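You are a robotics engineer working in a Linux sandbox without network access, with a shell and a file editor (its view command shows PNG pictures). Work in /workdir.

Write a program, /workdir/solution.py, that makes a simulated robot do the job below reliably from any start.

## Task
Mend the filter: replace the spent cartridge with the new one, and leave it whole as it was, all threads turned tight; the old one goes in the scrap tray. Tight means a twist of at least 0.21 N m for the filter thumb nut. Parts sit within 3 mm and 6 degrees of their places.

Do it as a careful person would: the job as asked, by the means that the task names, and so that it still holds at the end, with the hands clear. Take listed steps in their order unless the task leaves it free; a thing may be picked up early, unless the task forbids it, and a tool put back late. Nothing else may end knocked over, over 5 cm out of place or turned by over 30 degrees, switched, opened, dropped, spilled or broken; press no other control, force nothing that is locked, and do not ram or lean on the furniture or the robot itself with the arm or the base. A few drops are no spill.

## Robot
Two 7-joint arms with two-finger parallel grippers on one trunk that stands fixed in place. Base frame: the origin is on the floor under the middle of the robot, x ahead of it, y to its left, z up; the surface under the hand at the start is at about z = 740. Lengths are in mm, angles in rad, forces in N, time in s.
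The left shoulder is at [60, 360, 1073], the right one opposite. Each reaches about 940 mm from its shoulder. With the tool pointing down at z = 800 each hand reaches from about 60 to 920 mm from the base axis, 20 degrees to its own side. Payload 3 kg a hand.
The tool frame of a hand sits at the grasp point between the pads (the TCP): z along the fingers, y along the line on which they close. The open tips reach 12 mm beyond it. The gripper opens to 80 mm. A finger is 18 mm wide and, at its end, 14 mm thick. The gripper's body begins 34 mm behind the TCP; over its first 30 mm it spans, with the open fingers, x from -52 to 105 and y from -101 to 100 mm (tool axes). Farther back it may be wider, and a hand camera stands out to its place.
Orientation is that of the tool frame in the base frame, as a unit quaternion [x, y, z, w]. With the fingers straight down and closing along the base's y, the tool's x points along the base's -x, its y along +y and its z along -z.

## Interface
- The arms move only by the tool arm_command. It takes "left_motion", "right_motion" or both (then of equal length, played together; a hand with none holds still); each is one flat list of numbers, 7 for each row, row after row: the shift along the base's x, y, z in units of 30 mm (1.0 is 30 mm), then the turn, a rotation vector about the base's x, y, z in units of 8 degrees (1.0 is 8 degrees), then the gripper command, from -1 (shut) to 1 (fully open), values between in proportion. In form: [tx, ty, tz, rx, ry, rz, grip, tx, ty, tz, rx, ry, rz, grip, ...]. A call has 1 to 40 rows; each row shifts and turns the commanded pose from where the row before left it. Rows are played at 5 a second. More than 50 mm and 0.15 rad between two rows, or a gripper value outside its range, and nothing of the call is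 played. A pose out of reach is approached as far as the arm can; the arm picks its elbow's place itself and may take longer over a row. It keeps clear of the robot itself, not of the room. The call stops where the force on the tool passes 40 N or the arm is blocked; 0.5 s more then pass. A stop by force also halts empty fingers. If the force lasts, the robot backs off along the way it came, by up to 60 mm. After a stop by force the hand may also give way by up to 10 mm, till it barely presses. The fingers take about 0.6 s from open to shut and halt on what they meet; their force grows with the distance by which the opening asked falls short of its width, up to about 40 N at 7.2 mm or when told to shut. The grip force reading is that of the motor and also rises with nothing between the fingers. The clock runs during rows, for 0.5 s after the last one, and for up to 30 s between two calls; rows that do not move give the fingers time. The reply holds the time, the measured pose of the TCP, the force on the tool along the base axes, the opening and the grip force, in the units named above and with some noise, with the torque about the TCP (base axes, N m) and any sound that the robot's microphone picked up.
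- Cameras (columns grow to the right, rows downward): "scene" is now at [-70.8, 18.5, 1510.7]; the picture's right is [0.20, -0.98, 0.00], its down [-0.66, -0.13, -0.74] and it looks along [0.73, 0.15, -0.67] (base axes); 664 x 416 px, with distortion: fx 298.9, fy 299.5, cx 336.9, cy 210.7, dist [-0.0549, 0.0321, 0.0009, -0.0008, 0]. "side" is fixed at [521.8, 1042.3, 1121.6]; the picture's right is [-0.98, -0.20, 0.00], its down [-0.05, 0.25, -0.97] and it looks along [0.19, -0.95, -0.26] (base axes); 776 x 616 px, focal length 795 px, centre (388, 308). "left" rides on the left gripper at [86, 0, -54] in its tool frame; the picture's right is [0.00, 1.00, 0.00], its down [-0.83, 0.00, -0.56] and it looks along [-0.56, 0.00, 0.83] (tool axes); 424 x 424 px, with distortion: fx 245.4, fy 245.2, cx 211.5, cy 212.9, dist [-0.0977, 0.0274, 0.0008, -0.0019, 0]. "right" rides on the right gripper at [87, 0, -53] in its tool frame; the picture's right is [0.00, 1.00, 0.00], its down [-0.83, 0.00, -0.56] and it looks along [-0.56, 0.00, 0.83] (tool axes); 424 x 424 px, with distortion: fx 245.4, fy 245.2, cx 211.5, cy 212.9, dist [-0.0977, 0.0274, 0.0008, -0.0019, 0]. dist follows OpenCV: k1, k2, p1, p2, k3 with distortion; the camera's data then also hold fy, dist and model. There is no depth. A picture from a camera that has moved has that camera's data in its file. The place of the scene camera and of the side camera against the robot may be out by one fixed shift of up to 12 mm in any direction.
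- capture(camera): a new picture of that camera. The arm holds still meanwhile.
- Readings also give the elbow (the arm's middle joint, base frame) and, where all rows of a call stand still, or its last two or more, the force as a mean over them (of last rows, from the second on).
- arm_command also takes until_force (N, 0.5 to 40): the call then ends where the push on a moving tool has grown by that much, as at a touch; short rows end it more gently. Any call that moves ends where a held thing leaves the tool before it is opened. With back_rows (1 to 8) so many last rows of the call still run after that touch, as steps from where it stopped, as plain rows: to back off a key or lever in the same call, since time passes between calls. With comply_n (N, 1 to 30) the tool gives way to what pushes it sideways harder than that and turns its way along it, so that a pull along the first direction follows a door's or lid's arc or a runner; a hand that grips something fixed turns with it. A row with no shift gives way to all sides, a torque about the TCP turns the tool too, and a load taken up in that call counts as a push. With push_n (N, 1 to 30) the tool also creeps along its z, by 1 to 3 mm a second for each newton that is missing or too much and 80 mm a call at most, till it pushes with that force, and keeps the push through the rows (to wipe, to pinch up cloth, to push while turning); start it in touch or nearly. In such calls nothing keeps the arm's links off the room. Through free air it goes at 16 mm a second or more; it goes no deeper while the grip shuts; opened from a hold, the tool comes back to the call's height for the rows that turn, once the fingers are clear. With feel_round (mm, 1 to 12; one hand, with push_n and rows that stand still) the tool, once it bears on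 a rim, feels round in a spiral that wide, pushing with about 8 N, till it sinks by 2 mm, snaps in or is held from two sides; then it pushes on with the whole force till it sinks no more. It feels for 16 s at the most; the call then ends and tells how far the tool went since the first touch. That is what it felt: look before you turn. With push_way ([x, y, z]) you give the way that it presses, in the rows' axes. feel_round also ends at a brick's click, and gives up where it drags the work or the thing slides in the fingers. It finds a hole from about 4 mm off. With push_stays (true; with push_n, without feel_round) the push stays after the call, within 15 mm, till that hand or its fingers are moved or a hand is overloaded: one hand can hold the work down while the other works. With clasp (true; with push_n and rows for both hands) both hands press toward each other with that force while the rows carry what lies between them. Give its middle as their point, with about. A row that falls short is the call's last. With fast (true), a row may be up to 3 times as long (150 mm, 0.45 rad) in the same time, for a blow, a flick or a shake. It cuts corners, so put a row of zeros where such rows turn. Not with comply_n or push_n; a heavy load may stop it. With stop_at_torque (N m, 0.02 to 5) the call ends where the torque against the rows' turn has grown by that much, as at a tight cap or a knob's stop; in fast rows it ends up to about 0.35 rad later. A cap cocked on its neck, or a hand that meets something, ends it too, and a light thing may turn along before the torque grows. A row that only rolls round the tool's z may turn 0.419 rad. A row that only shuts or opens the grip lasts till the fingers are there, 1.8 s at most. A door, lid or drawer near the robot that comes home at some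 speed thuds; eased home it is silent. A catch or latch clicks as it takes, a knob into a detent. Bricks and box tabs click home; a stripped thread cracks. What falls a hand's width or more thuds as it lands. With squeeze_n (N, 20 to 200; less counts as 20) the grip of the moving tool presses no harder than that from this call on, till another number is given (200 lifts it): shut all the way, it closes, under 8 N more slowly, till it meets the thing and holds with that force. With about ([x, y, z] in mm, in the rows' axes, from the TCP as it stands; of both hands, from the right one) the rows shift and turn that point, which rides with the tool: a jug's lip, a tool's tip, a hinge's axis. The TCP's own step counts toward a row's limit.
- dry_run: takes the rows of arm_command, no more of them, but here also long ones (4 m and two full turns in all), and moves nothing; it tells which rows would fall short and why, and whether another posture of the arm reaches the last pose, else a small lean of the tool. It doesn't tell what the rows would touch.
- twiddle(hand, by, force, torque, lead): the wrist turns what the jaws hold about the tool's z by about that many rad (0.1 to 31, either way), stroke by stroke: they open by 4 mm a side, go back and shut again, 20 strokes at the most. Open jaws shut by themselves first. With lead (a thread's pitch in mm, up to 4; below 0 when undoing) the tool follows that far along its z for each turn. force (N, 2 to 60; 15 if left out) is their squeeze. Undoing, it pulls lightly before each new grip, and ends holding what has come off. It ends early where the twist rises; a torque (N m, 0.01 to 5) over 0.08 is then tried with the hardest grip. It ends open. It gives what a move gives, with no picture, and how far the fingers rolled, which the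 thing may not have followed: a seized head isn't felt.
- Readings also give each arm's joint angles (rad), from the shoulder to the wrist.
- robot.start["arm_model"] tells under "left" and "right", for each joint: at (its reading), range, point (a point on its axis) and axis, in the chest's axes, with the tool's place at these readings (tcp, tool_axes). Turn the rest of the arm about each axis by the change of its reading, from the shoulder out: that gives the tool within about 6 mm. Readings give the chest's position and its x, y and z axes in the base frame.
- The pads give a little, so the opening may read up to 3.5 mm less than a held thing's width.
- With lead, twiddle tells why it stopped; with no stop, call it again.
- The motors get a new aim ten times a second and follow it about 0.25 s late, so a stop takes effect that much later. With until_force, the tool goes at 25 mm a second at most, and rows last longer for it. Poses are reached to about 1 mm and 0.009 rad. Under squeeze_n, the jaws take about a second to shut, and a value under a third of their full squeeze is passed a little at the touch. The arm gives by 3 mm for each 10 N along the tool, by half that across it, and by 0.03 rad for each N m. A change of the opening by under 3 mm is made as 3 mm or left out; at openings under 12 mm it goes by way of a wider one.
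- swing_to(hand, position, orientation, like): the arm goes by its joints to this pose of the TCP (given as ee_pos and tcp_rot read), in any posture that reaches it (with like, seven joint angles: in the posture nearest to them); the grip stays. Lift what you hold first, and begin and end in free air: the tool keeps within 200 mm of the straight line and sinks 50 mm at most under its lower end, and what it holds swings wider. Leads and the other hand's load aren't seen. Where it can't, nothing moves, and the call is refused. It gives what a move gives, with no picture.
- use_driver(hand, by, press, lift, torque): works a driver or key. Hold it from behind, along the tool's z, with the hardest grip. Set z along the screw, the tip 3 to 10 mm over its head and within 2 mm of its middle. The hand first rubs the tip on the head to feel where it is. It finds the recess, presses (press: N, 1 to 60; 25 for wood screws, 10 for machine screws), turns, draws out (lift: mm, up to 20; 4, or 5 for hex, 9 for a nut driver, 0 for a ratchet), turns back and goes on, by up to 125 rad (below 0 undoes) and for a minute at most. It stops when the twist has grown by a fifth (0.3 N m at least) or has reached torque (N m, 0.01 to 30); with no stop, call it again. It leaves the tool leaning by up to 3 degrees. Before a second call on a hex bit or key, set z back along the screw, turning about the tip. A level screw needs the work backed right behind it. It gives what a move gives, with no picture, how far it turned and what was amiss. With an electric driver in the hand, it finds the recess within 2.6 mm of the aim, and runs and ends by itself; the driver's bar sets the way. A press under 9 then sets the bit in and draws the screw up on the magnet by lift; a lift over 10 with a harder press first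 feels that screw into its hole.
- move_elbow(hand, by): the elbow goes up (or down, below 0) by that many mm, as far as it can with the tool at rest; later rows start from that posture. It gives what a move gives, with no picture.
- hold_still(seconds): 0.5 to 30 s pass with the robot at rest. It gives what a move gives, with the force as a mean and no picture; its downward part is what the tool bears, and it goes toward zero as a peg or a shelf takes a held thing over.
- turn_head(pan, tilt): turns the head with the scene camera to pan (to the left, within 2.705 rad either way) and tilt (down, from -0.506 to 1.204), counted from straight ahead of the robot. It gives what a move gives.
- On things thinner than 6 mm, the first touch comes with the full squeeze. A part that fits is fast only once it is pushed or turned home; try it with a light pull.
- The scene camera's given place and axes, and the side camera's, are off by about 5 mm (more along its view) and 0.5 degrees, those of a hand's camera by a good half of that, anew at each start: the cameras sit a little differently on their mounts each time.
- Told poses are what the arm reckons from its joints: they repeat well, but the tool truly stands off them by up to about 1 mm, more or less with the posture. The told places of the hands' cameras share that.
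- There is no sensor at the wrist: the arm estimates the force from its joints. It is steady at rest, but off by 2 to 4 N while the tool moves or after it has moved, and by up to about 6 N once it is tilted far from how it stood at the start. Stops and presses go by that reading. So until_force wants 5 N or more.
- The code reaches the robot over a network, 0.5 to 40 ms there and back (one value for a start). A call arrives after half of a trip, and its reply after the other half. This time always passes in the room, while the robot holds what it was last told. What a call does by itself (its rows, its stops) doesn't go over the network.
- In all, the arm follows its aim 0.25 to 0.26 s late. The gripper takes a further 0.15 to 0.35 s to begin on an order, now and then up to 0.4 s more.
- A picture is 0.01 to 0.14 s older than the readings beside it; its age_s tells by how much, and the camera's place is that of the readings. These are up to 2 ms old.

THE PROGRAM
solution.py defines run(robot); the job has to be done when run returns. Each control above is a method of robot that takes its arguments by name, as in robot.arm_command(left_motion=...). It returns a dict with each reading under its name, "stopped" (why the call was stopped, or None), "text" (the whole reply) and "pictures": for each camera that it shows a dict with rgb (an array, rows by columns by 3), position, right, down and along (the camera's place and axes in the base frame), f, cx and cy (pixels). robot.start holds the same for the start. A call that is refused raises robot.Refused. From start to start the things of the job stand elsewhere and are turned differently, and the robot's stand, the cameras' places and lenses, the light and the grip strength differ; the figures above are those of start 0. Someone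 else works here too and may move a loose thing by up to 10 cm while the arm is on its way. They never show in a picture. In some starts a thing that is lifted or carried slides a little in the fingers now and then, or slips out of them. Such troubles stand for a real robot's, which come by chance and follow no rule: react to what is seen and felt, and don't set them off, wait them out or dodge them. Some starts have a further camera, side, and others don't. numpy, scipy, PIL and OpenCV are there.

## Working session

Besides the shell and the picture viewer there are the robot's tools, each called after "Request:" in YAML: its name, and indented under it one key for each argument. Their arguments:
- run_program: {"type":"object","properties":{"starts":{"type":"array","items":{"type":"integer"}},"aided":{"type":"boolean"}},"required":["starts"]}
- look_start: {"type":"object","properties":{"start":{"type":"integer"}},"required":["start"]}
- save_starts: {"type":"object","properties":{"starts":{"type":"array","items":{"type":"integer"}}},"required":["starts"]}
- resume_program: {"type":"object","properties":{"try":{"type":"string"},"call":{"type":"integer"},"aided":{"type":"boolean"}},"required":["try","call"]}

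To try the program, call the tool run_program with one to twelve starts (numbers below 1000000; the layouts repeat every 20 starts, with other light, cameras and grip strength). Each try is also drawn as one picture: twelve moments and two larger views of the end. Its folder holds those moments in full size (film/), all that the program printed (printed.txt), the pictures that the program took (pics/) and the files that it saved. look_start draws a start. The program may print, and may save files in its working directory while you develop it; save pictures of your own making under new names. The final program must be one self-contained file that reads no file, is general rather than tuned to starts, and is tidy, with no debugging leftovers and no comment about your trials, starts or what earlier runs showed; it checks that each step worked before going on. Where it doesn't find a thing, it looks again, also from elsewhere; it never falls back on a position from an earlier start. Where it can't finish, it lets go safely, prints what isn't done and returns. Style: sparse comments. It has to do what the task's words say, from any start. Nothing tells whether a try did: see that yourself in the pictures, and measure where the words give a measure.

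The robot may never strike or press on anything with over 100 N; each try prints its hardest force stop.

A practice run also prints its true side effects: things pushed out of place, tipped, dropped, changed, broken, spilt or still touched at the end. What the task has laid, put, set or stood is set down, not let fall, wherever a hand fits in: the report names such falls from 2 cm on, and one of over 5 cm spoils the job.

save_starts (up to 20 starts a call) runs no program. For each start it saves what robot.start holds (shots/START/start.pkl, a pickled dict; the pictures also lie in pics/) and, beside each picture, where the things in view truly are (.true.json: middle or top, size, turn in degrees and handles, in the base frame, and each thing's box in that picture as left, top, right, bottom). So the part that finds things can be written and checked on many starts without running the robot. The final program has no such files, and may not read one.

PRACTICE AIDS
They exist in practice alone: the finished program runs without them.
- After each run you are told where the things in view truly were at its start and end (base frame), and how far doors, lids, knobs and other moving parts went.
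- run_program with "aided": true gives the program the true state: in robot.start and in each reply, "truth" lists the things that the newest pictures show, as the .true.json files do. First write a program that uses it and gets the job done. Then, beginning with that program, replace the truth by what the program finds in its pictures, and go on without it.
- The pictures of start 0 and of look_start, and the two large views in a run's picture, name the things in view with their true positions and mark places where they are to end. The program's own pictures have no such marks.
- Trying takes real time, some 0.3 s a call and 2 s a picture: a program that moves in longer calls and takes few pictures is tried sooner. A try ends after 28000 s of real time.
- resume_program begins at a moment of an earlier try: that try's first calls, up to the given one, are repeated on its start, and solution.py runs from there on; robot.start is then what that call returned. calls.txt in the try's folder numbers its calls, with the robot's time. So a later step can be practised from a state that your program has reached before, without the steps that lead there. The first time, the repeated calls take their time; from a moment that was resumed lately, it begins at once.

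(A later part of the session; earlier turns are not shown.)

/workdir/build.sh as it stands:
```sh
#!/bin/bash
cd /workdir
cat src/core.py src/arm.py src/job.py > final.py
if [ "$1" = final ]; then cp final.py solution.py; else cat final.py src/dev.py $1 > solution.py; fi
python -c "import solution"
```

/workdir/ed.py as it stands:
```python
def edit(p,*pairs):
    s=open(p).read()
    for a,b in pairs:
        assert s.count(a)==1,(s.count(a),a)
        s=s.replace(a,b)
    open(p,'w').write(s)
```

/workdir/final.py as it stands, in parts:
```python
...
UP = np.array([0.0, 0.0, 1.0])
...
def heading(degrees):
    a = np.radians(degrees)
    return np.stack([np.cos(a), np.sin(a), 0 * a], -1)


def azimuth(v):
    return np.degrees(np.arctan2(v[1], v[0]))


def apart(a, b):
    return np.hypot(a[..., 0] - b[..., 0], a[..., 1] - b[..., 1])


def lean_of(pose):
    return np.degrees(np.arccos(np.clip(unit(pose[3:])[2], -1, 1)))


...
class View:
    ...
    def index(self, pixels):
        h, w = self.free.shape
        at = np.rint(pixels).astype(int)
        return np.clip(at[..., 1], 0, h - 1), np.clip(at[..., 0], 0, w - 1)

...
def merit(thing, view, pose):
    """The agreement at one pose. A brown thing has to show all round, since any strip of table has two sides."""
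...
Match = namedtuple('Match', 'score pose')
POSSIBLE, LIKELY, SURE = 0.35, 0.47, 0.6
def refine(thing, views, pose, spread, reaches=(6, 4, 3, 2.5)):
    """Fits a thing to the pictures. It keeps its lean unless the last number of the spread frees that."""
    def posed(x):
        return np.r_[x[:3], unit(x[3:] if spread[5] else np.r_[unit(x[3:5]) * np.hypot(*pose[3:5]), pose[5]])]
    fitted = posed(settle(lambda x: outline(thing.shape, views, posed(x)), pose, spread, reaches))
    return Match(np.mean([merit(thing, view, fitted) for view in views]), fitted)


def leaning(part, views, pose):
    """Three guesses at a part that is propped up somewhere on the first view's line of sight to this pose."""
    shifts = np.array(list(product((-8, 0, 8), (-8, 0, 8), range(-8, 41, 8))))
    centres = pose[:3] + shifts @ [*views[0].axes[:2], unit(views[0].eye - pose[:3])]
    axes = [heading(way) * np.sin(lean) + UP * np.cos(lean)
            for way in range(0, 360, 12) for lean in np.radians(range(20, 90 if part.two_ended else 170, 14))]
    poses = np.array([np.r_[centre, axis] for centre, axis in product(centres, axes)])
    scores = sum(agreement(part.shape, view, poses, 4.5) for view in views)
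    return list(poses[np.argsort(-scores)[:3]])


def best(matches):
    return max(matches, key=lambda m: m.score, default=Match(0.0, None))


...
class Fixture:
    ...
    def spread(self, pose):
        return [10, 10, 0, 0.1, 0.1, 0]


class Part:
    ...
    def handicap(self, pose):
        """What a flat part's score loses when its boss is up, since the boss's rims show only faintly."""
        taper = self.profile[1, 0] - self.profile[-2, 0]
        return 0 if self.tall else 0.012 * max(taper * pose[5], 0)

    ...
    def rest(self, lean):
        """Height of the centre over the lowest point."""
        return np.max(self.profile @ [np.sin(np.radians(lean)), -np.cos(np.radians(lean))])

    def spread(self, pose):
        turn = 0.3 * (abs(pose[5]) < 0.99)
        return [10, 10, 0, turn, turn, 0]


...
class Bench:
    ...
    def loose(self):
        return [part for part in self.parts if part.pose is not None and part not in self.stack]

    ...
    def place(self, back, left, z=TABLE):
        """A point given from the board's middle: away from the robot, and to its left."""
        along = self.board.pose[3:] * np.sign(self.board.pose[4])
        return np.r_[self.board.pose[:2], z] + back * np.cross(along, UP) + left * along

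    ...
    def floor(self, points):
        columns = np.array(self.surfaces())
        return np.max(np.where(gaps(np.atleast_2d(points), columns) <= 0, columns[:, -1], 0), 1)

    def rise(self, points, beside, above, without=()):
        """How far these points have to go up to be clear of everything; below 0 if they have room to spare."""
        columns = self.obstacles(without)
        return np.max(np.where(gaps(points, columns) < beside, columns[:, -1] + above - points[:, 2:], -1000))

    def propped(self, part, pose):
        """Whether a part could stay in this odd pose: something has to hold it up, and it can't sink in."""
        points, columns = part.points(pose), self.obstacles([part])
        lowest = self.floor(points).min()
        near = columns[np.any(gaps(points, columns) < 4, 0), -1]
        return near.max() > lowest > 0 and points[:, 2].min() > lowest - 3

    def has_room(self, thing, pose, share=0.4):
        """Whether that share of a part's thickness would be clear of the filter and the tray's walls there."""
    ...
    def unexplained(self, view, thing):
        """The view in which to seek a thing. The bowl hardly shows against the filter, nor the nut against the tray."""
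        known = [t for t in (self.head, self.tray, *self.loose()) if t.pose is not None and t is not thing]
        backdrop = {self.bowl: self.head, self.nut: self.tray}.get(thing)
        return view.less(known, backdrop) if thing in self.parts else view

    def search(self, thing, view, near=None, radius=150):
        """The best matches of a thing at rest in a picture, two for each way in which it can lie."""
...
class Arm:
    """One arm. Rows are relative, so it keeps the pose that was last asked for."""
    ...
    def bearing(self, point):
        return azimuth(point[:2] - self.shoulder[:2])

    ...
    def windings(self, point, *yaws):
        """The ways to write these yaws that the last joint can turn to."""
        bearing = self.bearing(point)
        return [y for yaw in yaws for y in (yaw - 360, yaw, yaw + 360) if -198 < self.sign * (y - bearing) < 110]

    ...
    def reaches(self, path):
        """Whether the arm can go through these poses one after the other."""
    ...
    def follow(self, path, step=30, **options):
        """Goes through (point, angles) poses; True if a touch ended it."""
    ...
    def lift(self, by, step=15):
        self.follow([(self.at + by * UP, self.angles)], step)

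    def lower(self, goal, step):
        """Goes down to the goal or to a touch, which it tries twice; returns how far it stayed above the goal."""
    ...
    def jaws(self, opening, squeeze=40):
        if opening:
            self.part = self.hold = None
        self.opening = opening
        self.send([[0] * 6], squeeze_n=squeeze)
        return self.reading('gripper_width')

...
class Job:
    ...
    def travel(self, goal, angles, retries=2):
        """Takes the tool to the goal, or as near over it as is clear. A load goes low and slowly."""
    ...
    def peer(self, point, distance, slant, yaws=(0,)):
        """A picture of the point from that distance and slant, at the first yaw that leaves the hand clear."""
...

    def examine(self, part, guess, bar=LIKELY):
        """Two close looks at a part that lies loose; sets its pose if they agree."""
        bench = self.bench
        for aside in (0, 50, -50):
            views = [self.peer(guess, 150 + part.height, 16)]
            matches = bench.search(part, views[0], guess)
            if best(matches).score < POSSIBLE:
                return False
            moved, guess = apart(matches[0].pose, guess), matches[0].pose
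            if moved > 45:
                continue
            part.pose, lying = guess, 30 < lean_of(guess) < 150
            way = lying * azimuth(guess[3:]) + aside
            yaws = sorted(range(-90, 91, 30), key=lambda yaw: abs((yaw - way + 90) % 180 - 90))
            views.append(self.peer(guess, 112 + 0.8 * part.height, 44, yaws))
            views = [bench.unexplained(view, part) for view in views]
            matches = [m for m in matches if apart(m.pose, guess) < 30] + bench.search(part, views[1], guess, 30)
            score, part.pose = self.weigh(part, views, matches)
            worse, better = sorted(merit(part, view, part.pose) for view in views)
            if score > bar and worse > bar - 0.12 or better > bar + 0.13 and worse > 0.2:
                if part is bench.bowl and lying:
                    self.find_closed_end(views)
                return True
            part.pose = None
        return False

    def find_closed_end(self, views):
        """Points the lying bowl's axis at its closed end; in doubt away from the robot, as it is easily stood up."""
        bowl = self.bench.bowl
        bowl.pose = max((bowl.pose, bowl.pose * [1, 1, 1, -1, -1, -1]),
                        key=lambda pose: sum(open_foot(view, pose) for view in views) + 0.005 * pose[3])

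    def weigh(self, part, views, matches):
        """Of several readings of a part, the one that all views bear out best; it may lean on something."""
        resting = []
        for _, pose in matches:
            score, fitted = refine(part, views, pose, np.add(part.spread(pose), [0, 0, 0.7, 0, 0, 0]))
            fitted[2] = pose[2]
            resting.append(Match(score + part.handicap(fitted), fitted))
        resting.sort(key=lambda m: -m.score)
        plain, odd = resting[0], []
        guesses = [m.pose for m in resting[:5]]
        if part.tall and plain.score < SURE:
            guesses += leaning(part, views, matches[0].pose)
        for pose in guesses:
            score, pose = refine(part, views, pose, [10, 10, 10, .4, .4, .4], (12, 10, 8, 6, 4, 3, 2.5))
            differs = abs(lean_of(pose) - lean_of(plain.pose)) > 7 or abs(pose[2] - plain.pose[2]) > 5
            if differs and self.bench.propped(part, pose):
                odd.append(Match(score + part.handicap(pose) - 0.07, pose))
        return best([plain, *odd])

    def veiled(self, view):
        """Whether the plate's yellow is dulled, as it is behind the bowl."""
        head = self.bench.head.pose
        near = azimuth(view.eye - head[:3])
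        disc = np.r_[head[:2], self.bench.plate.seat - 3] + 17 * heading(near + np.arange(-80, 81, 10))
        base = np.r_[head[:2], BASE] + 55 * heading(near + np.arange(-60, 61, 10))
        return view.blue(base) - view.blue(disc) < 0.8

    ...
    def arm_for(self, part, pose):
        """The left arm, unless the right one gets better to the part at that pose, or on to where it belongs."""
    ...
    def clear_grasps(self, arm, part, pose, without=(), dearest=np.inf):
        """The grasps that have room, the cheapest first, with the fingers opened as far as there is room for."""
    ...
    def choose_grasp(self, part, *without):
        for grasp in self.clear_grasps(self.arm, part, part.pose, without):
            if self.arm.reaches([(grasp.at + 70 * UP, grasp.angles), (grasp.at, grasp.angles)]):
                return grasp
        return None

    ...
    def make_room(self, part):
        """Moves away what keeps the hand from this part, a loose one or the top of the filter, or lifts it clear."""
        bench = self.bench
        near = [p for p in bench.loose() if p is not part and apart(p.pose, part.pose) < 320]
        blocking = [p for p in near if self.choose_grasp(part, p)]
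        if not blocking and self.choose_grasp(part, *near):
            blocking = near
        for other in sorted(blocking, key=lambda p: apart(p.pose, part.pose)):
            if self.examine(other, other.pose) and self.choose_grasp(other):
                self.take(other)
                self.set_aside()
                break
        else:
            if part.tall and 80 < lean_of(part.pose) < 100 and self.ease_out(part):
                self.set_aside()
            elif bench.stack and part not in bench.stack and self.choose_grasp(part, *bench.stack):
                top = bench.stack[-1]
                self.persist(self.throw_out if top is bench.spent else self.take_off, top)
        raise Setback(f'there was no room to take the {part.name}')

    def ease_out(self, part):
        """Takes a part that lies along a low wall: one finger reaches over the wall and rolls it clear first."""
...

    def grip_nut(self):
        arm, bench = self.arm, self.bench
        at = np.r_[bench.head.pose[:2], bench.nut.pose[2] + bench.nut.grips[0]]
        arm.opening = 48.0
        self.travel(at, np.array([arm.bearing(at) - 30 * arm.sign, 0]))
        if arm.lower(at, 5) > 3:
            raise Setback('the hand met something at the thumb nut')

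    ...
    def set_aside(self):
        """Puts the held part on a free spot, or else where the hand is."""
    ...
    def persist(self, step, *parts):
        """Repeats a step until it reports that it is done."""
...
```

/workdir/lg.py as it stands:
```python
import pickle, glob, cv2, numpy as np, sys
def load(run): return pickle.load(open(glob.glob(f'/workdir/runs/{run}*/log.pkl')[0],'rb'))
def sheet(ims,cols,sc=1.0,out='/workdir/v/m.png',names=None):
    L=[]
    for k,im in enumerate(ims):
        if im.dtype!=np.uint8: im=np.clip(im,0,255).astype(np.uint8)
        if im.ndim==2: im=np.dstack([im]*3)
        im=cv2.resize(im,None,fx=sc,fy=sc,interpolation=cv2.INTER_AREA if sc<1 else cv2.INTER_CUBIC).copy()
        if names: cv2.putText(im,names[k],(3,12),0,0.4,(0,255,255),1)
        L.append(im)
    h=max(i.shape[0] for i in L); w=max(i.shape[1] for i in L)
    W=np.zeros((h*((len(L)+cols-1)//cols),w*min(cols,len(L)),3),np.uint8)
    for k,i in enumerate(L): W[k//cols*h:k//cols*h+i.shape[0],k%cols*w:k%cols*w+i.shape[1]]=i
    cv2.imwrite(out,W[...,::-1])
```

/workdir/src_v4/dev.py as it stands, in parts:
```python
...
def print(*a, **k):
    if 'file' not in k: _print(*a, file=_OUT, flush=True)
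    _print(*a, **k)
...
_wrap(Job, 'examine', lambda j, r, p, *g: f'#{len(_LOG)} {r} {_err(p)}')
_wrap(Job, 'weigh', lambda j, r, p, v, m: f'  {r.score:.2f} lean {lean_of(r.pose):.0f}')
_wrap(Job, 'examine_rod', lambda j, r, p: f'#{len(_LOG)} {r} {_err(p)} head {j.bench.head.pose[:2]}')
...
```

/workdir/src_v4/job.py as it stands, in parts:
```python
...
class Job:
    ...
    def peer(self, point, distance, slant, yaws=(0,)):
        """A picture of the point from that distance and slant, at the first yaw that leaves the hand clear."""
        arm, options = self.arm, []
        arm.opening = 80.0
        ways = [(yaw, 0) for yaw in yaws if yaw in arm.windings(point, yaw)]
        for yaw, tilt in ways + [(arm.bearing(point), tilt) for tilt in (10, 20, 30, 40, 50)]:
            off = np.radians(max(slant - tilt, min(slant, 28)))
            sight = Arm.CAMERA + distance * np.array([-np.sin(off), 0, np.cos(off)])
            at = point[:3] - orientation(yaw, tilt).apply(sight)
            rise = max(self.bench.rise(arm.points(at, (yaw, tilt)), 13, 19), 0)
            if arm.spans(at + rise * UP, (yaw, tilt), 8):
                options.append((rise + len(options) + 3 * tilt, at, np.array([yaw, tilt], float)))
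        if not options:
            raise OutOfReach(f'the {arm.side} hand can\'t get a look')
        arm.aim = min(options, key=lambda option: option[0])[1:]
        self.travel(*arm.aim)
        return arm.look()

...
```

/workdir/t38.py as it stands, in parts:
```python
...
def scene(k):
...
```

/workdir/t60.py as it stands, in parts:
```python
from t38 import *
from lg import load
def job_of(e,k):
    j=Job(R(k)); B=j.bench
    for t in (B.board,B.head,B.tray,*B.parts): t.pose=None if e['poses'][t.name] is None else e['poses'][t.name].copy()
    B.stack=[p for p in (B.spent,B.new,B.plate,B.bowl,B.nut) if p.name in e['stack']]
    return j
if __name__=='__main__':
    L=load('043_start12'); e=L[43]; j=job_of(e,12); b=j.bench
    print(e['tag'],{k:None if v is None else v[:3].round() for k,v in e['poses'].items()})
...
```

```bash
cd /workdir && cat mv.py; python mv.py 062_start36 344 384 | cut -c1-210 | tail -32; grep "passed its limit" runs/062_start36/dev.txt | head -1 | cut -c200-; python - <<'E'
from lg import *
L=load('062_start36')
for k in (23,24,25,26,27):
    e=L[k]; print(k,e['tag'],round(e['clock']),{n:(t.get('centre'),t.get('tilt')) for n,t in e['all'].items() if n in ('filter bowl','scrap tray','filter thumb nut','filter parts board')})
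E
sed -n '/INJECTED drop of spent/,$p' runs/062_start27/dev.txt | cut -c1-150 | head -24
```

```text
import pickle,sys,numpy as np
np.set_printoptions(precision=2,suppress=True,linewidth=220)
M=pickle.load(open(f'runs/{sys.argv[1]}/mov.pkl','rb')); a,b=float(sys.argv[2]),float(sys.argv[3]); last={}
for c,n,d in M:
    for h in d:
        p,q,e,f,w=d[h]
        if a<=c<=b and (h not in last or np.abs(np.subtract(q,last[h])).max()>0.02): print(f'{c:5.0f} {h[0]} {np.round(p).astype(int)} q{np.array(q)} el{np.round(e).astype(int)} F{np.round(f).astype(int)} w{w:.0f}')
        last[h]=q
  346 r [475 -97 770] q[ 0.48  0.46  0.06  2.4  -0.1   0.29  1.  ] el[ 246 -256 1321] F[-1  2 -1] w80
  348 r [474 -97 789] q[ 0.48  0.4   0.07  2.41 -0.09  0.33  1.  ] el[ 234 -263 1332] F[-1  0 -5] w57
  350 r [483 -63 789] q[ 0.42  0.45  0.16  2.32 -0.2   0.39  0.64] el[ 247 -261 1322] F[-1  0 -1] w56
  351 r [488 -28 790] q[ 0.37  0.51  0.26  2.22 -0.3   0.44  0.27] el[ 261 -260 1310] F[ 0 -1 -3] w56
  353 r [492   7 789] q[ 0.33  0.58  0.35  2.12 -0.4   0.5  -0.1 ] el[ 276 -257 1296] F[-1  0 -2] w56
  354 r [493  46 790] q[ 0.3   0.65  0.44  2.01 -0.49  0.58 -0.48] el[ 290 -252 1279] F[ 0 -1 -2] w56
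  355 r [492  46 790] q[ 0.4   0.62  0.34  2.02 -0.38  0.55 -0.56] el[ 277 -238 1284] F[ 0  0 -3] w56
  357 r [492  84 796] q[ 0.37  0.69  0.43  1.92 -0.48  0.62 -0.94] el[ 288 -234 1269] F[-1 -1 10] w47
  359 r [491  83 918] q[ 0.27  0.46  0.56  1.94 -0.32  0.84 -1.04] el[ 243 -263 1325] F[-1  0 -4] w47
  362 r [486 122 818] q[ 0.35  0.73  0.54  1.81 -0.53  0.75 -1.36] el[ 294 -230 1260] F[ 0  1 -1] w47
  363 r [486 122 818] q[ 0.77  0.64  0.09  1.84 -0.08  0.67 -1.64] el[ 239 -178 1277] F[-1  0 -2] w47
  364 r [485 130 797] q[ 0.76  0.7   0.1   1.81 -0.11  0.64 -1.71] el[ 247 -171 1263] F[1 0 2] w47
  366 r [479 145 796] q[ 0.86  0.71  0.02  1.78 -0.03  0.64 -1.27] el[ 234 -156 1259] F[ 2 -3 12] w47
  367 r [478 144 872] q[ 0.84  0.57  0.04  1.8  -0.03  0.79 -1.27] el[ 217 -179 1295] F[ 0  0 -2] w47
  370 r [471 159 796] q[ 0.96  0.73 -0.06  1.75  0.06  0.66 -0.83] el[ 220 -140 1254] F[ 0 -3 12] w47
  371 r [468 158 873] q[ 0.95  0.58 -0.06  1.78  0.04  0.79 -0.82] el[ 204 -165 1292] F[ 0  1 -2] w47
  372 r [467 162 847] q[ 0.98  0.63 -0.07  1.77  0.06  0.74 -0.69] el[ 206 -154 1280] F[ 0  1 -1] w47
  380 r [468 163 796] q[ 0.98  0.73 -0.08  1.75  0.08  0.67 -0.7 ] el[ 217 -137 1253] F[0 0 0] w47
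29.7, 796.6] [0.7, -0.2, 1.9] []
23 examine:bowl comb:bowl 340 {'filter bowl': ([484.0, -101.0, 768.0], 90), 'filter thumb nut': ([483.0, -144.0, 748.0], 0), 'scrap tray': ([639.0, 140.0, 764.0], 0), 'filter parts board': ([689.0, -57.0, 744.0], 0)}
24 confirm:bowl approach:bowl 342 {'filter bowl': ([484.0, -101.0, 768.0], 90), 'filter thumb nut': ([483.0, -144.0, 748.0], 0), 'scrap tray': ([639.0, 140.0, 764.0], 0), 'filter parts board': ([689.0, -57.0, 744.0], 0)}
25 confirm:bowl approach:bowl 346 {'filter bowl': ([484.0, -101.0, 768.0], 90), 'filter thumb nut': ([483.0, -144.0, 748.0], 0), 'scrap tray': ([639.0, 140.0, 764.0], 0), 'filter parts board': ([689.0, -57.0, 744.0], 0)}
26 overview lookouts 391 {'filter bowl': ([468.0, 164.0, 768.0], 90), 'filter thumb nut': ([483.0, -144.0, 748.0], 0), 'scrap tray': ([639.0, 140.0, 764.0], 0), 'filter parts board': ([689.0, -57.0, 744.0], 0)}
27 examine:bowl comb:bowl 410 {'filter bowl': ([468.0, 164.0, 768.0], 90), 'filter thumb nut': ([483.0, -144.0, 748.0], 0), 'scrap tray': ([639.0, 140.0, 764.0], 0), 'filter parts board': ([689.0, -57.0, 744.0], 0)}
[   416] INJECTED drop of spent cartridge [618.3, 26.2, 982.9]
Setback: the spent cartridge slipped out
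[   428] height_on_rod   0.15 rise 87
[   428] height_on_rod   0.15 rise 88
[   428] examine_rod #30 False spent cartridge: none head [615.3  -0.6]
[   441] weigh   0.52 lean 111
[   441] examine #33 True spent cartridge [623.5  81.9 783.3] lean 111 az 69 err [ 0.5 -2.1 -4.7] true tilt 125
[   441] choose_grasp   left [615.   60.4 799.4] [-111.5   20. ] open 68
Setback: the spent cartridge has moved
[   466] weigh   0.64 lean 57
[   466] examine #38 True spent cartridge [624.3  84.5 784.3] lean 57 az -114 err [ 1.3  0.5 -3.7] true tilt 125
[   466] choose_grasp   left [626.9  90.2 781.6] [-113.8  -10. ] open 68
[   469] ELBOW left [ 295.  341. 1299.] [ 287.  322. 1305.]
[   477] lower   above 9.3 z 790.9 F [0.5 1.  1.6]
Setback: the hand met something at the spent cartridge
[   494] weigh   0.63 lean 56
[   494] examine #41 True spent cartridge [624.5  84.  784.4] lean 56 az -115 err [ 1.5  0.  -3.6] true tilt 125
[   494] choose_grasp   left [616.   65.4 799.8] [ 65.3 -45. ] open 68
[   498] ELBOW left [ 296.  343. 1298.] [ 288.  324. 1304.]
[   509] placing   [642.8 183.7 775.8] [-180.   -11.1]
[   535] lower   above 13.7 z 773.5 F [ 0.8 -1.3  1.3]
[   539] ELBOW left [ 301.  386. 1292.] [ 284.  321. 1307.]
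[   554] weigh   0.63 lean 90
[   554] examine #45 True spent cartridge [614.6 181.3 774. ] lean 90 az 0 err [-4.4  0.3  0. ] true tilt 90
```

```bash
cd /workdir && cat > t87.py <<'E'
from t38 import *
import sys
k=int(sys.argv[1]); name=sys.argv[2]
final.Job.travel=lambda s,*a: None; final.Arm.look=lambda s,**k: None
ys=range(480,-601,-60)
print('     '+' '.join(f'{y:4d}' for y in ys))
for x in list(range(280,480,30))+list(range(520,1000,80)):
    row=[]
    for y in ys:
        j=scene(k); b=j.bench; b.stack=[]; 
        for p in b.parts: p.pose=None
        part=getattr(b,name); c=np.array([x,y,0.]); fl=b.floor(c)[0]
        if fl not in (740,749): row.append('   -'); continue
        s=''
        for az in (0,90):
            lean=90 if part.tall else 0
            part.pose=np.r_[x,y,fl+part.rest(lean),heading(az) if lean else UP]
            j.arm=j.arm_for(part,part.pose)
            try:
                j.peer(part.pose,150+part.height,16)
                yaws=sorted(range(-90,91,30),key=lambda yaw: abs((yaw-az+90)%180-90))
                j.peer(part.pose,112+0.8*part.height,44,yaws)
                s+=j.arm.side[0] if j.choose_grasp(part) else 'G'
            except OutOfReach: s+='X'
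        row.append(f'{s:>4}')
    print(f'{x:4d} '+' '.join(row),flush=True)
print(b.place(0,-55)[:2],b.board.pose)
E
export OMP_NUM_THREADS=1 OPENBLAS_NUM_THREADS=1; (python t87.py 4 new > o0.txt 2>&1 &  python t87.py 18 nut > o1.txt 2>&1; wait); cat o0.txt o1.txt
```

```text
      480  420  360  300  240  180  120   60    0  -60 -120 -180 -240 -300 -360 -420 -480 -540 -600
 280   XX   XX   XX   XX   XX   XX   rr   ll   ll   rr   ll   XX   XX   XX   XX   XX   XX   XX    -
 310   XX   XX   XX   XX   XX   XX   ll   ll   ll   rr   rr   XX   XX   XX   XX   XX   XX   XX    -
 340   XX   XX   XX   XX   XX   XX   ll   ll   ll   ll   rr   XX   XX   XX   XX   XX   XX   XX    -
 370   ll   XX   XX   XX   XX   ll   ll   ll   ll   ll   rr   rr   XX   XX   XX   XX   XX   XX    -
 400   ll   ll   XX   ll   ll   ll   ll   ll   ll   ll   ll   rr   rr   rr   XX   rr   XX   XX    -
 430   ll   ll   ll   ll   ll   ll   ll   ll   ll   ll   ll   rr   rr   rr   rr   rr   XX   XX    -
 460   ll   ll   ll   ll   ll   ll   ll   ll   ll   ll   rr   rr   rr   rr   rr   rr   XX   XX    -
 520   ll   ll   ll   ll   ll   ll   ll   ll   ll   rr   rr   rr   rr   rr   rr   rr   XX   XX    -
 600   ll   ll   ll    -    -    -    -    -   ll   ll   rr   rr   rr   rr   rr   rr   XX   XX    -
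 680   ll   ll   ll   lG   ll    -    -    -   ll   ll   ll   rr   rr   rr   rr   rr   XX   XX    -
 760   lG   lG   lG   lG   lG   lG   lG   GG   Gl   rr   rr   rr   rr   rr   rr   rr   XX   XX    -
 840    -    -    -    -    -    -    -    -   GG   GG   GG   GG   XX   rr   rr   rr   XX    -    -
 920    -    -    -    -    -    -    -    -   GG   GG   GG   XX   XX   XX   XX   XX   XX    -    -
[647.9  39.1] [645.   94.  740.    0.1  -1.   -0. ]
      480  420  360  300  240  180  120   60    0  -60 -120 -180 -240 -300 -360 -420 -480 -540 -600
 280    -   XX   XX   XX   XX   XX   rr   ll   ll   ll   ll   ll   ll   ll   ll    -    -    -    -
 310   XX   XX   XX   XX   XX   XX   ll   ll   ll   ll   ll   ll   ll   ll   ll   XX   XX   XX   XX
 340   XX   XX   XX   XX   XX   XX   ll   ll   ll   ll   ll   XX   ll   ll   XX   XX   XX   XX   XX
 370   ll   XX   XX   XX   XX   ll   ll   ll   ll   ll   ll   rr   XX   ll   XX   XX   XX   rr   XX
 400   ll   ll   ll   ll   ll   ll   ll   ll   ll   ll   ll   ll   rr   rr   rr   rr   rr   rr   XX
 430   ll   ll   ll   ll   ll   ll   ll   ll   ll   ll   ll   ll   rr   rr   rr   rr   rr   rr   XX
 460   ll   ll   ll   ll   ll   ll   ll   ll   ll   ll   ll   ll   rr   rr   rr   rr   rr   rr   rr
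 520   ll   ll   ll   ll   ll   GG   ll   ll   ll   GG   ll   ll   ll   rr   rr   rr   rr   rr   rr
 600   ll   ll   ll   ll   GG    -    -    -    -    -   ll   ll   rr   rr   rr   rr   rr   rr   XX
 680   ll   ll   ll   GG   ll   ll   ll    -    -    -   ll   rr   rr   rr   rr   rr   rr   rr   XX
 760    -    -    -    -   GG   GG   GG   GG   GG   rr   rr   rr   rr   rr   rr   rr   rr   rr   XX
 840    -    -    -    -    -    -    -    -    -    -   GG   XX   XX   rr   rr   rr   XX   XX   XX
 920    -    -    -    -    -    -    -    -    -   XX   XX   XX   XX   XX   XX   XX   XX   XX   XX
[647.7 -72.7] [642.  -18.  740.    0.1  -1.   -0. ]
```

```bash
cd /workdir && cat > e9.py <<'E'
from ed import edit
edit('src/job.py',
("""        ways = [(yaw, 0) for yaw in yaws if yaw in arm.windings(point, yaw)]
        for yaw, tilt in ways + [(arm.bearing(point), tilt) for tilt in (10, 20, 30, 40, 50)]:
""","""        ahead, back = arm.bearing(point), arm.bearing(point) - 180 * arm.sign
        ways = [(yaw, 0) for yaw in yaws if yaw in arm.windings(point, yaw)]
        for yaw, tilt in [*ways, *product([ahead], (10, 20, 30, 40, 50)), *product([back], (0, 15, 30))]:
"""),
("""                options.append((rise + len(options) + 3 * tilt, at, np.array([yaw, tilt], float)))
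""","""                cost = rise + len(options) + 3 * tilt + 1000 * (yaw == back)
                options.append((cost, at, np.array([yaw, tilt], float)))
"""))
E
python e9.py && ./build.sh && export OMP_NUM_THREADS=1 OPENBLAS_NUM_THREADS=1; sed -i 's/list(range(280,480,30))+list(range(520,1000,80))/range(280,440,30)/' t87.py;  (python t87.py 4 new > o0.txt 2>&1 &  python t87.py 18 nut > o1.txt 2>&1; wait); cat o0.txt o1.txt
```

```text
      480  420  360  300  240  180  120   60    0  -60 -120 -180 -240 -300 -360 -420 -480 -540 -600
 280   ll   ll   ll   ll   ll   ll   rr   ll   ll   rr   ll   rr   rr   rr   rr   XX   XX   XX    -
 310   ll   ll   ll   ll   ll   ll   ll   ll   ll   rr   rr   rr   rr   rr   rr   XX   XX   XX    -
 340   ll   ll   ll   ll   ll   ll   ll   ll   ll   ll   rr   rr   rr   rr   rr   rr   XX   XX    -
 370   ll   ll   ll   ll   ll   ll   ll   ll   ll   ll   rr   rr   rr   rr   rr   rr   XX   XX    -
 400   ll   ll   ll   ll   ll   ll   ll   ll   ll   ll   ll   rr   rr   rr   rr   rr   XX   XX    -
 430   ll   ll   ll   ll   ll   ll   ll   ll   ll   ll   ll   rr   rr   rr   rr   rr   XX   XX    -
[647.9  39.1] [645.   94.  740.    0.1  -1.   -0. ]
      480  420  360  300  240  180  120   60    0  -60 -120 -180 -240 -300 -360 -420 -480 -540 -600
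 280    -   ll   XX   ll   ll   ll   rr   ll   ll   ll   ll   ll   ll   ll   ll    -    -    -    -
 310   ll   ll   ll   ll   ll   ll   ll   ll   ll   ll   ll   ll   ll   ll   ll   XX   XX   XX   XX
 340   ll   ll   ll   ll   ll   ll   ll   ll   ll   ll   ll   rr   ll   ll   XX   XX   XX   rr   XX
 370   ll   ll   ll   ll   ll   ll   ll   ll   ll   ll   ll   rr   rr   ll   XX   XX   rr   rr   rr
 400   ll   ll   ll   ll   ll   ll   ll   ll   ll   ll   ll   ll   rr   rr   rr   rr   rr   rr   rr
 430   ll   ll   ll   ll   ll   ll   ll   ll   ll   ll   ll   ll   rr   rr   rr   rr   rr   rr   rr
[647.7 -72.7] [642.  -18.  740.    0.1  -1.   -0. ]
```

```bash
cd /workdir && cat > e10.py <<'E'
from ed import edit
edit('src/core.py',
('''    """Three guesses at a part that is propped up somewhere on the first view's line of sight to this pose."""
    shifts = np.array(list(product((-8, 0, 8), (-8, 0, 8), range(-8, 41, 8))))
''','''    """Three matches of a tall part that is propped up, near the first view's line of sight to this pose."""
    shifts = np.array(list(product(range(-18, 19, 9), range(-18, 19, 9), range(-8, 41, 12))))
'''),
("""    return list(poses[np.argsort(-scores)[:3]])
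""","""    return [refit(part, views, pose) for pose in poses[np.argsort(-scores)[:3]]]
"""),
("""def leaning(part, views, pose):
""",'''def refit(part, views, pose):
    """Fits a part in any stance, at a small loss against the plain ones."""
    score, pose = refine(part, views, pose, [10, 10, 10, .4, .4, .4], (12, 10, 8, 6, 4, 3, 2.5))
    return Match(score + part.handicap(pose) - 0.07, pose)


def leaning(part, views, pose):
'''))
s=open('src/job.py').read()
a=s.index("    def examine(self, part, guess"); b=s.index("    def find_closed_end")
s=s[:a]+'''    def examine(self, part, guess, bar=LIKELY):
        """Two close looks at a part that lies loose; sets its pose if they agree."""
        bench = self.bench
        for aside in (0, 50, -50):
            views = [self.peer(guess, 150 + part.height, 16)]
            matches = bench.search(part, views[0], guess)
            seen = best(matches)
            if part.tall and seen.score < LIKELY:
                seen = best([seen, *leaning(part, [bench.unexplained(views[0], part)], guess)])
            if seen.score < POSSIBLE:
                return False
            moved, guess = apart(seen.pose, guess), seen.pose
            if moved > 45:
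                continue
            part.pose, way = guess, aside + (30 < lean_of(guess) < 150) * azimuth(guess[3:])
            yaws = sorted(range(-90, 91, 30), key=lambda yaw: abs((yaw - way + 90) % 180 - 90))
            views.append(self.peer(guess, 112 + 0.8 * part.height, 44, yaws))
            views = [bench.unexplained(view, part) for view in views]
            matches = [m for m in matches if apart(m.pose, guess) < 30] + bench.search(part, views[1], guess, 30)
            score, part.pose = self.weigh(part, views, guess, matches)
            worse, better = sorted(merit(part, view, part.pose) for view in views) if score else (0, 0)
            if score > bar and worse > bar - 0.12 or better > bar + 0.13 and worse > 0.2:
                if part is bench.bowl and 30 < lean_of(part.pose) < 150:
                    self.find_closed_end(views)
                return True
            part.pose = None
        return False

'''+s[b:]
a=s.index("    def weigh(self"); b=s.index("    def veiled")
s=s[:a]+'''    def weigh(self, part, views, guess, matches):
        """Of several readings of a part, the one that all views bear out best; it may lean on something."""
        resting = []
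        for _, pose in matches:
            score, fitted = refine(part, views, pose, np.add(part.spread(pose), [0, 0, 0.7, 0, 0, 0]))
            fitted[2] = pose[2]
            resting.append(Match(score + part.handicap(fitted), fitted))
        resting.sort(key=lambda m: -m.score)
        plain, odd = best(resting), [refit(part, views, m.pose) for m in resting[:5]]
        if part.tall and plain.score < SURE:
            odd += leaning(part, views, guess)

        def differs(pose):
            return not resting or abs(lean_of(pose) - lean_of(plain.pose)) > 7 or abs(pose[2] - plain.pose[2]) > 5
        return best([plain, *(m for m in odd if differs(m.pose) and self.bench.propped(part, m.pose))])

'''+s[b:]
open('src/job.py','w').write(s)
edit('src/job.py',
("""            if part.tall and 80 < lean_of(part.pose) < 100 and self.ease_out(part):
                self.set_aside()
""","""            lying = part.tall and 80 < lean_of(part.pose) < 100
            if lying and self.ease_out(part):
                self.set_aside()
"""),
("""                self.persist(self.throw_out if top is bench.spent else self.take_off, top)
""","""                self.persist(self.throw_out if top is bench.spent else self.take_off, top)
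            elif lying:
                self.slide_out(part)
"""),
("""    def grip_nut(self):
""",'''    def slide_out(self, part):
        """Pushes a part that lies in a gap lengthwise into the open, with the shut fingertips."""
        arm, bench = self.arm, self.bench
        for distance, way in product((45, 70, 100), np.outer((1, -1), heading(azimuth(part.pose[3:])))):
            slid = part.pose + np.r_[distance * way, 0, 0, 0]
            if not (bench.has_room(part, slid, 0.85) and any(self.clear_grasps(arm, part, slid))):
                continue
            for yaw in arm.windings(part.pose, *azimuth(way) + np.arange(-180, 180, 90)):
                behind = part.height / 2 + 9 + 5 * abs(way @ heading(yaw + 90))
                angles = np.array([yaw, 0])
                points = part.pose[:3] + 6 * UP + np.outer(np.linspace(-8, distance, 8) - behind, way)
                swept = np.concatenate([arm.points(at, angles, 4) for at in points])
                if bench.rise(swept, 4, 2, [part]) < 0 and arm.reaches([(points[0], angles), (points[-1], angles)]):
                    self.travel(points[0] + part.height * UP, angles)
                    arm.jaws(4)
                    if not arm.lower(points[0], 5):
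                        arm.follow([(points[-1], angles)], 4, until_force=10)
                        part.pose = slid
                    arm.lift(part.height)
                    return

    def grip_nut(self):
'''))
edit('src/dev.py',("lambda j, r, p, v, m: f'  {r.score:.2f} lean {lean_of(r.pose):.0f}'","lambda j, r, p, v, g, m: f'  {r.score:.2f} lean {0 if r.pose is None else lean_of(r.pose):.0f}'"))
E
python e10.py && ./build.sh && awk 'length>120' final.py; for s in 24:415 33:520 35:452; do awk -v t=${s#*:} '$2>=t-1 && $2<=t+11' runs/062_start${s%:*}/calls.txt | tr '\n' ';'; echo; done
```

```text
148 414.9 s arm_command;149 417.3 s arm_command;150 418.4 s arm_command;151 419.7 s arm_command;152 422.6 s arm_command;153 422.6 s capture;
201 519.9 s arm_command;202 521.8 s arm_command;203 522.9 s arm_command;204 524.2 s arm_command;205 527.1 s arm_command;206 527.1 s capture;
187 451.6 s arm_command;188 454.5 s arm_command;189 455.6 s arm_command;190 457.4 s arm_command;191 460.3 s arm_command;192 460.4 s capture;
```

Request:
resume_program:
  try: "062_start24"
  call: 151
  aided: true

```text
start 24: the program ran to its end; ended at 1127 s after 379 calls; force stops 0; side effects: none; picture: runs/063_start24/film.png
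truly, at the start (base frame, mm): filter head middle [640.0, 125.0, 828.0], turned -76.0 degrees; new cartridge middle [645.0, -73.0, 786.0], turned 135.0 degrees; pressure plate middle [640.0, 125.0, 874.0], turned -76.0 degrees; filter bowl middle [640.0, 125.0, 840.0], turned -76.0 degrees; filter thumb nut middle [640.0, 125.0, 896.0], turned -76.0 degrees; spent cartridge middle [640.0, 125.0, 828.0], turned -76.0 degrees; scrap top [595.0, 292.0, 753.0], turned -87.0 degrees; scrap tray middle [595.0, 292.0, 764.0], turned -87.0 degrees; water filter leaflet middle [908.0, 282.0, 873.0], turned -88.0 degrees; filter parts board middle [645.0, 94.0, 744.0], turned -87.0 degrees
truly, at the end (base frame, mm): filter head middle [640.0, 125.0, 828.0], turned -76.0 degrees; new cartridge middle [640.0, 125.0, 828.0], turned 135.0 degrees; pressure plate middle [640.0, 125.0, 874.0], turned -74.0 degrees; filter bowl middle [641.0, 125.0, 840.0], turned -98.0 degrees; filter thumb nut middle [640.0, 125.0, 896.0], turned -82.0 degrees; spent cartridge middle [580.0, 291.0, 790.0], turned 14.0 degrees; scrap top [595.0, 294.0, 753.0], turned -88.0 degrees
Setback: the spent cartridge slipped out
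The filter has its new cartridge and is tight; the spent one is in the scrap tray.
cpu 58 pics 98
```

Request:
resume_program:
  try: "062_start33"
  call: 204
  aided: true

```text
start 33: the program ran to its end; ended at 1165 s after 161 calls; force stops 0; side effects: wf spent was dropped, not set down; picture: runs/064_start33/film.png
truly, at the start (base frame, mm): filter head middle [755.0, 90.0, 828.0], turned -96.0 degrees; new cartridge middle [706.0, -124.0, 786.0], turned -141.0 degrees; pressure plate middle [755.0, 90.0, 874.0], turned -96.0 degrees; filter bowl middle [755.0, 90.0, 840.0], turned -96.0 degrees; filter thumb nut middle [755.0, 90.0, 896.0], turned -96.0 degrees; spent cartridge middle [755.0, 90.0, 828.0], turned -96.0 degrees; scrap top [708.0, 286.0, 753.0], turned -92.0 degrees; scrap tray middle [708.0, 286.0, 764.0], turned -92.0 degrees; filter parts board middle [742.0, 84.0, 744.0], turned -92.0 degrees
truly, at the end (base frame, mm): filter head middle [755.0, 90.0, 828.0], turned -96.0 degrees; new cartridge middle [706.0, -124.0, 786.0], turned -141.0 degrees; pressure plate middle [475.0, 26.0, 748.0], turned -96.0 degrees; filter bowl middle [571.0, 157.0, 789.0], turned -117.0 degrees; filter thumb nut middle [564.0, -6.0, 748.0], turned -45.0 degrees; spent cartridge middle [697.0, 192.0, 770.0], turned -93.0 degrees; scrap top [708.0, 286.0, 753.0], turned -92.0 degrees
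Setback: there was no room to take the spent cartridge
Setback: there was no room to take the spent cartridge
Setback: there was no room to take the spent cartridge
Setback: there was no room to take the spent cartridge
Setback: there was no room to take the spent cartridge
Setback: there was no room to take the spent cartridge
Setback: there was no room to take the spent cartridge
Setback: there was no room to take the spent cartridge
Setback: there was no room to take the spent cartridge
Setback: there was no room to take the spent cartridge
Setback: there was no room to take the spent cartridge
Setback: there was no room to take the spent cartridge
Stopped, because there was no room to take the spent cartridge. Not done: put the spent cartridge in the scrap tray; fit the new cartridge; fit the pressure plate; fit the bowl; screw the thumb nut tight; see that the spent cartridge is still in the tray
cpu 522 pics 65
```

Request:
resume_program:
  try: "062_start35"
  call: 190
  aided: true

```text
start 35: the program ran to its end; ended at 1116 s after 502 calls; force stops 0; side effects: none; picture: runs/065_start35/film.png
truly, at the start (base frame, mm): filter head middle [644.0, -29.0, 828.0], turned -78.0 degrees; new cartridge middle [625.0, -210.0, 786.0], turned -116.0 degrees; pressure plate middle [644.0, -29.0, 874.0], turned -78.0 degrees; filter bowl middle [644.0, -29.0, 840.0], turned -78.0 degrees; filter thumb nut middle [644.0, -29.0, 896.0], turned -78.0 degrees; spent cartridge middle [644.0, -29.0, 828.0], turned -78.0 degrees; scrap top [602.0, 153.0, 753.0], turned -91.0 degrees; scrap tray middle [602.0, 153.0, 764.0], turned -91.0 degrees; water filter leaflet middle [895.0, 203.0, 873.0], turned -92.0 degrees; filter parts board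 middle [638.0, -48.0, 744.0], turned -91.0 degrees
truly, at the end (base frame, mm): filter head middle [644.0, -29.0, 828.0], turned -78.0 degrees; new cartridge middle [258.0, 531.0, 761.0], turned 114.0 degrees; pressure plate middle [432.0, -16.0, 748.0], turned -78.0 degrees; filter bowl middle [448.0, -269.0, 789.0], turned -142.0 degrees; filter thumb nut middle [458.0, -108.0, 748.0], turned -15.0 degrees; spent cartridge middle [602.0, 154.0, 790.0], turned -29.0 degrees; scrap top [602.0, 154.0, 753.0], turned -91.0 degrees
Setback: the new cartridge slipped out
Stopped, because the new cartridge was not found. Not done: fit the new cartridge; fit the pressure plate; fit the bowl; screw the thumb nut tight; see that the spent cartridge is still in the tray
cpu 118 pics 111
```

```bash
cd /workdir && sed -n '/examine #.*True spent/,$p' runs/065_start35/dev.txt | grep -v "height_on" | cut -c1-170 | head -50; cat > t88.py <<'E'
from t60 import *
L=load('064_start33'); e=L[-1]; j=job_of(e,13); B=bench=j.bench; part=B.spent; arm=j.arm=j.arms[0]
print(part.pose)
for distance, way in product((45, 70, 100), np.outer((1, -1), heading(azimuth(part.pose[3:])))):
    slid = part.pose + np.r_[distance * way, 0, 0, 0]
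    print(distance,way,bench.has_room(part, slid, 0.85),any(j.clear_grasps(arm, part, slid)),any(j.clear_grasps(arm, part, slid,B.loose())),end=' ')
    for yaw in arm.windings(part.pose, *azimuth(way) + np.arange(-180, 180, 90)):
        behind = part.height / 2 + 9 + 5 * abs(way @ heading(yaw + 90))
        angles = np.array([yaw, 0])
        points = part.pose[:3] + 6 * UP + np.outer(np.linspace(-8, distance, 8) - behind, way)
        swept = np.concatenate([arm.points(at, angles, 4) for at in points])
        print((round(yaw),round(bench.rise(swept, 4, 2, [part])),round(bench.rise(swept, 4, 2, B.loose()))),end=' ')
    print()
E
python t88.py
```

```text
[   663] examine #44 True spent cartridge [630.2  76.5 792.2] lean 63 az 85 err [-0.8  0.5 -0.8] true tilt 63
[   663] choose_grasp   left [631.9  97.5 802.7] [-94.6  20. ] open 68
[   672] placing   [601.7 152.8 814.2] [-15.  -43.3]
[   692] lower   above 15.9 z 814.1 F [-1.7  0.2  0. ]
[   707] weigh   0.82 lean 0
[   707] examine #50 True spent cartridge [601.9 153.7 790.5] lean 0 az 0 err [-0.1 -0.3  0.5] true tilt 0
[   719] weigh   0.74 lean 0
[   719] examine #53 True new cartridge [ 624.7 -209.4  786.5] lean 0 az 0 err [-0.3  0.6  0.5] true tilt 0
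[   722] choose_grasp   left [ 624.7 -209.4  810. ] [-30.  45.] open 68
[   737] check_hold   [17.   0.  16.7] 45.0 true [17.  -0.3 17.7]
[   737]   stop: arm_command stopped in row 11 (left hand): the held thing left the tool; the commanded pose is now the measured one [587.8, -16.8, 986.2] [-2.6, -0.1, -0
Setback: the new cartridge slipped out
[   742] ELBOW left [ 121.  175. 1335.] [ 159.  220. 1351.]
[   757] examine_rod #62 False new cartridge: none head [643.4 -28.6]
[   766] ELBOW left [ -28.  550. 1324.] [ -75.  473. 1348.]
[   770] ELBOW right [-145. -400. 1324.] [-145. -400. 1324.]
[   772] SWING right ([330.0, -340.2, 1150.1], [0.166, -0.949, -0.066, 2.646, -0.054, 1.447, 0.134])
[   774] ELBOW right [-128. -411. 1335.] [-129. -411. 1335.]
[   776] SWING right ([345.0, -336.0, 1133.5], [0.22, -0.895, -0.105, 2.658, -0.082, 1.382, -0.314])
[   779] ELBOW right [-113. -408. 1346.] [-114. -408. 1345.]
[   781] ELBOW right [-103. -423. 1349.] [-104. -423. 1349.]
[   782] ELBOW right [ -90. -433. 1354.] [ -90. -433. 1354.]
[   784] ELBOW right [ -80. -445. 1356.] [ -90. -392. 1362.]
[   786] ELBOW right [ -77. -403. 1366.] [ -77. -403. 1366.]
[   788] ELBOW right [ -66. -414. 1370.] [ -66. -414. 1369.]
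[   790] ELBOW right [ -53. -422. 1373.] [ -53. -422. 1373.]
[   791] ELBOW right [ -39. -429. 1377.] [ -39. -429. 1376.]
[   793] ELBOW right [ -28. -435. 1378.] [ -37. -385. 1384.]
[   809] ELBOW left [-125.  486. 1310.] [-135.  456. 1317.]
[   811] ELBOW right [-130. -219. 1298.] [-148. -327. 1322.]
[   824] weigh   0.31 lean 90
[   835] weigh   0.27 lean 90
[   841] examine #71 False new cartridge: none
[   847] ELBOW left [-134.  456. 1318.] [-144.  410. 1323.]
[   862] weigh   0.22 lean 80
[   870] weigh   0.17 lean 44
[   870] examine #77 False new cartridge: none
[   876] examine #79 False new cartridge: none
[   900] examine #83 False new cartridge: none
[   930] examine_rod #87 False new cartridge: none head [643.2 -28.6]
[   944] examine #90 False new cartridge: none
[   951] ELBOW right [-138. -409. 1328.] [-138. -409. 1328.]
[   952] SWING right ([336.6, -338.1, 1142.7], [0.206, -0.93, -0.096, 2.655, -0.073, 1.414, -0.08])
[   955] ELBOW right [-122. -411. 1339.] [-122. -411. 1339.]
[   957] SWING right ([352.1, -333.8, 1125.4], [0.225, -0.871, -0.106, 2.667, -0.086, 1.344, -0.553])
[   960] ELBOW right [-105. -409. 1350.] [-106. -409. 1350.]
[   961] ELBOW right [ -93. -421. 1355.] [ -93. -421. 1355.]
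[   963] ELBOW right [ -81. -432. 1358.] [ -82. -432. 1358.]
[   965] ELBOW right [ -72. -443. 1360.] [ -81. -391. 1366.]
[   967] ELBOW right [ -66. -401. 1372.] [ -66. -401. 1371.]
[691.3 192.2 770.    1.   -0.    0. ]
45 [ 1. -0. -0.] True False False (-182, 21, -13) (-92, 26, -13) (-2, 29, -13) (88, 26, -13) 
45 [-1.  0.  0.] True True True (-2, 95, 95) (88, 98, 98) (-182, 95, 95) (-92, 24, -13) 
70 [ 1. -0. -0.] True False False (-182, 88, 88) (-92, 26, -13) (-2, 88, 88) (88, 26, -11) 
70 [-1.  0.  0.] True True True (-2, 95, 95) (88, 98, 98) (-182, 95, 95) (-92, 26, -13) 
100 [ 1. -0. -0.] True True True (-182, 95, 95) (-92, 26, -13) (-2, 95, 95) (88, 98, 98) 
100 [-1.  0.  0.] True True True (-2, 95, 95) (88, 98, 98) (-182, 95, 95) (-92, 26, -13) 
```

```bash
cd /workdir && cat > t80.py <<'E'
from lg import *
L=load('065_start35'); ims=[];names=[]
for k,e in enumerate(L):
    if k>58 and 'lookouts' in e['tag']: ims.append(e['pic']['rgb']); names.append(f"{k} {e['hand']} {np.round(e['p'])}")
im=cv2.imread('runs/065_start35/film.png')[600:,:640,::-1]
sheet(ims[:14]+[cv2.resize(im,None,fx=.66,fy=.66)],5,0.62,names=names[:14]+['end'])
E
python t80.py
```

```text
(no output)
```

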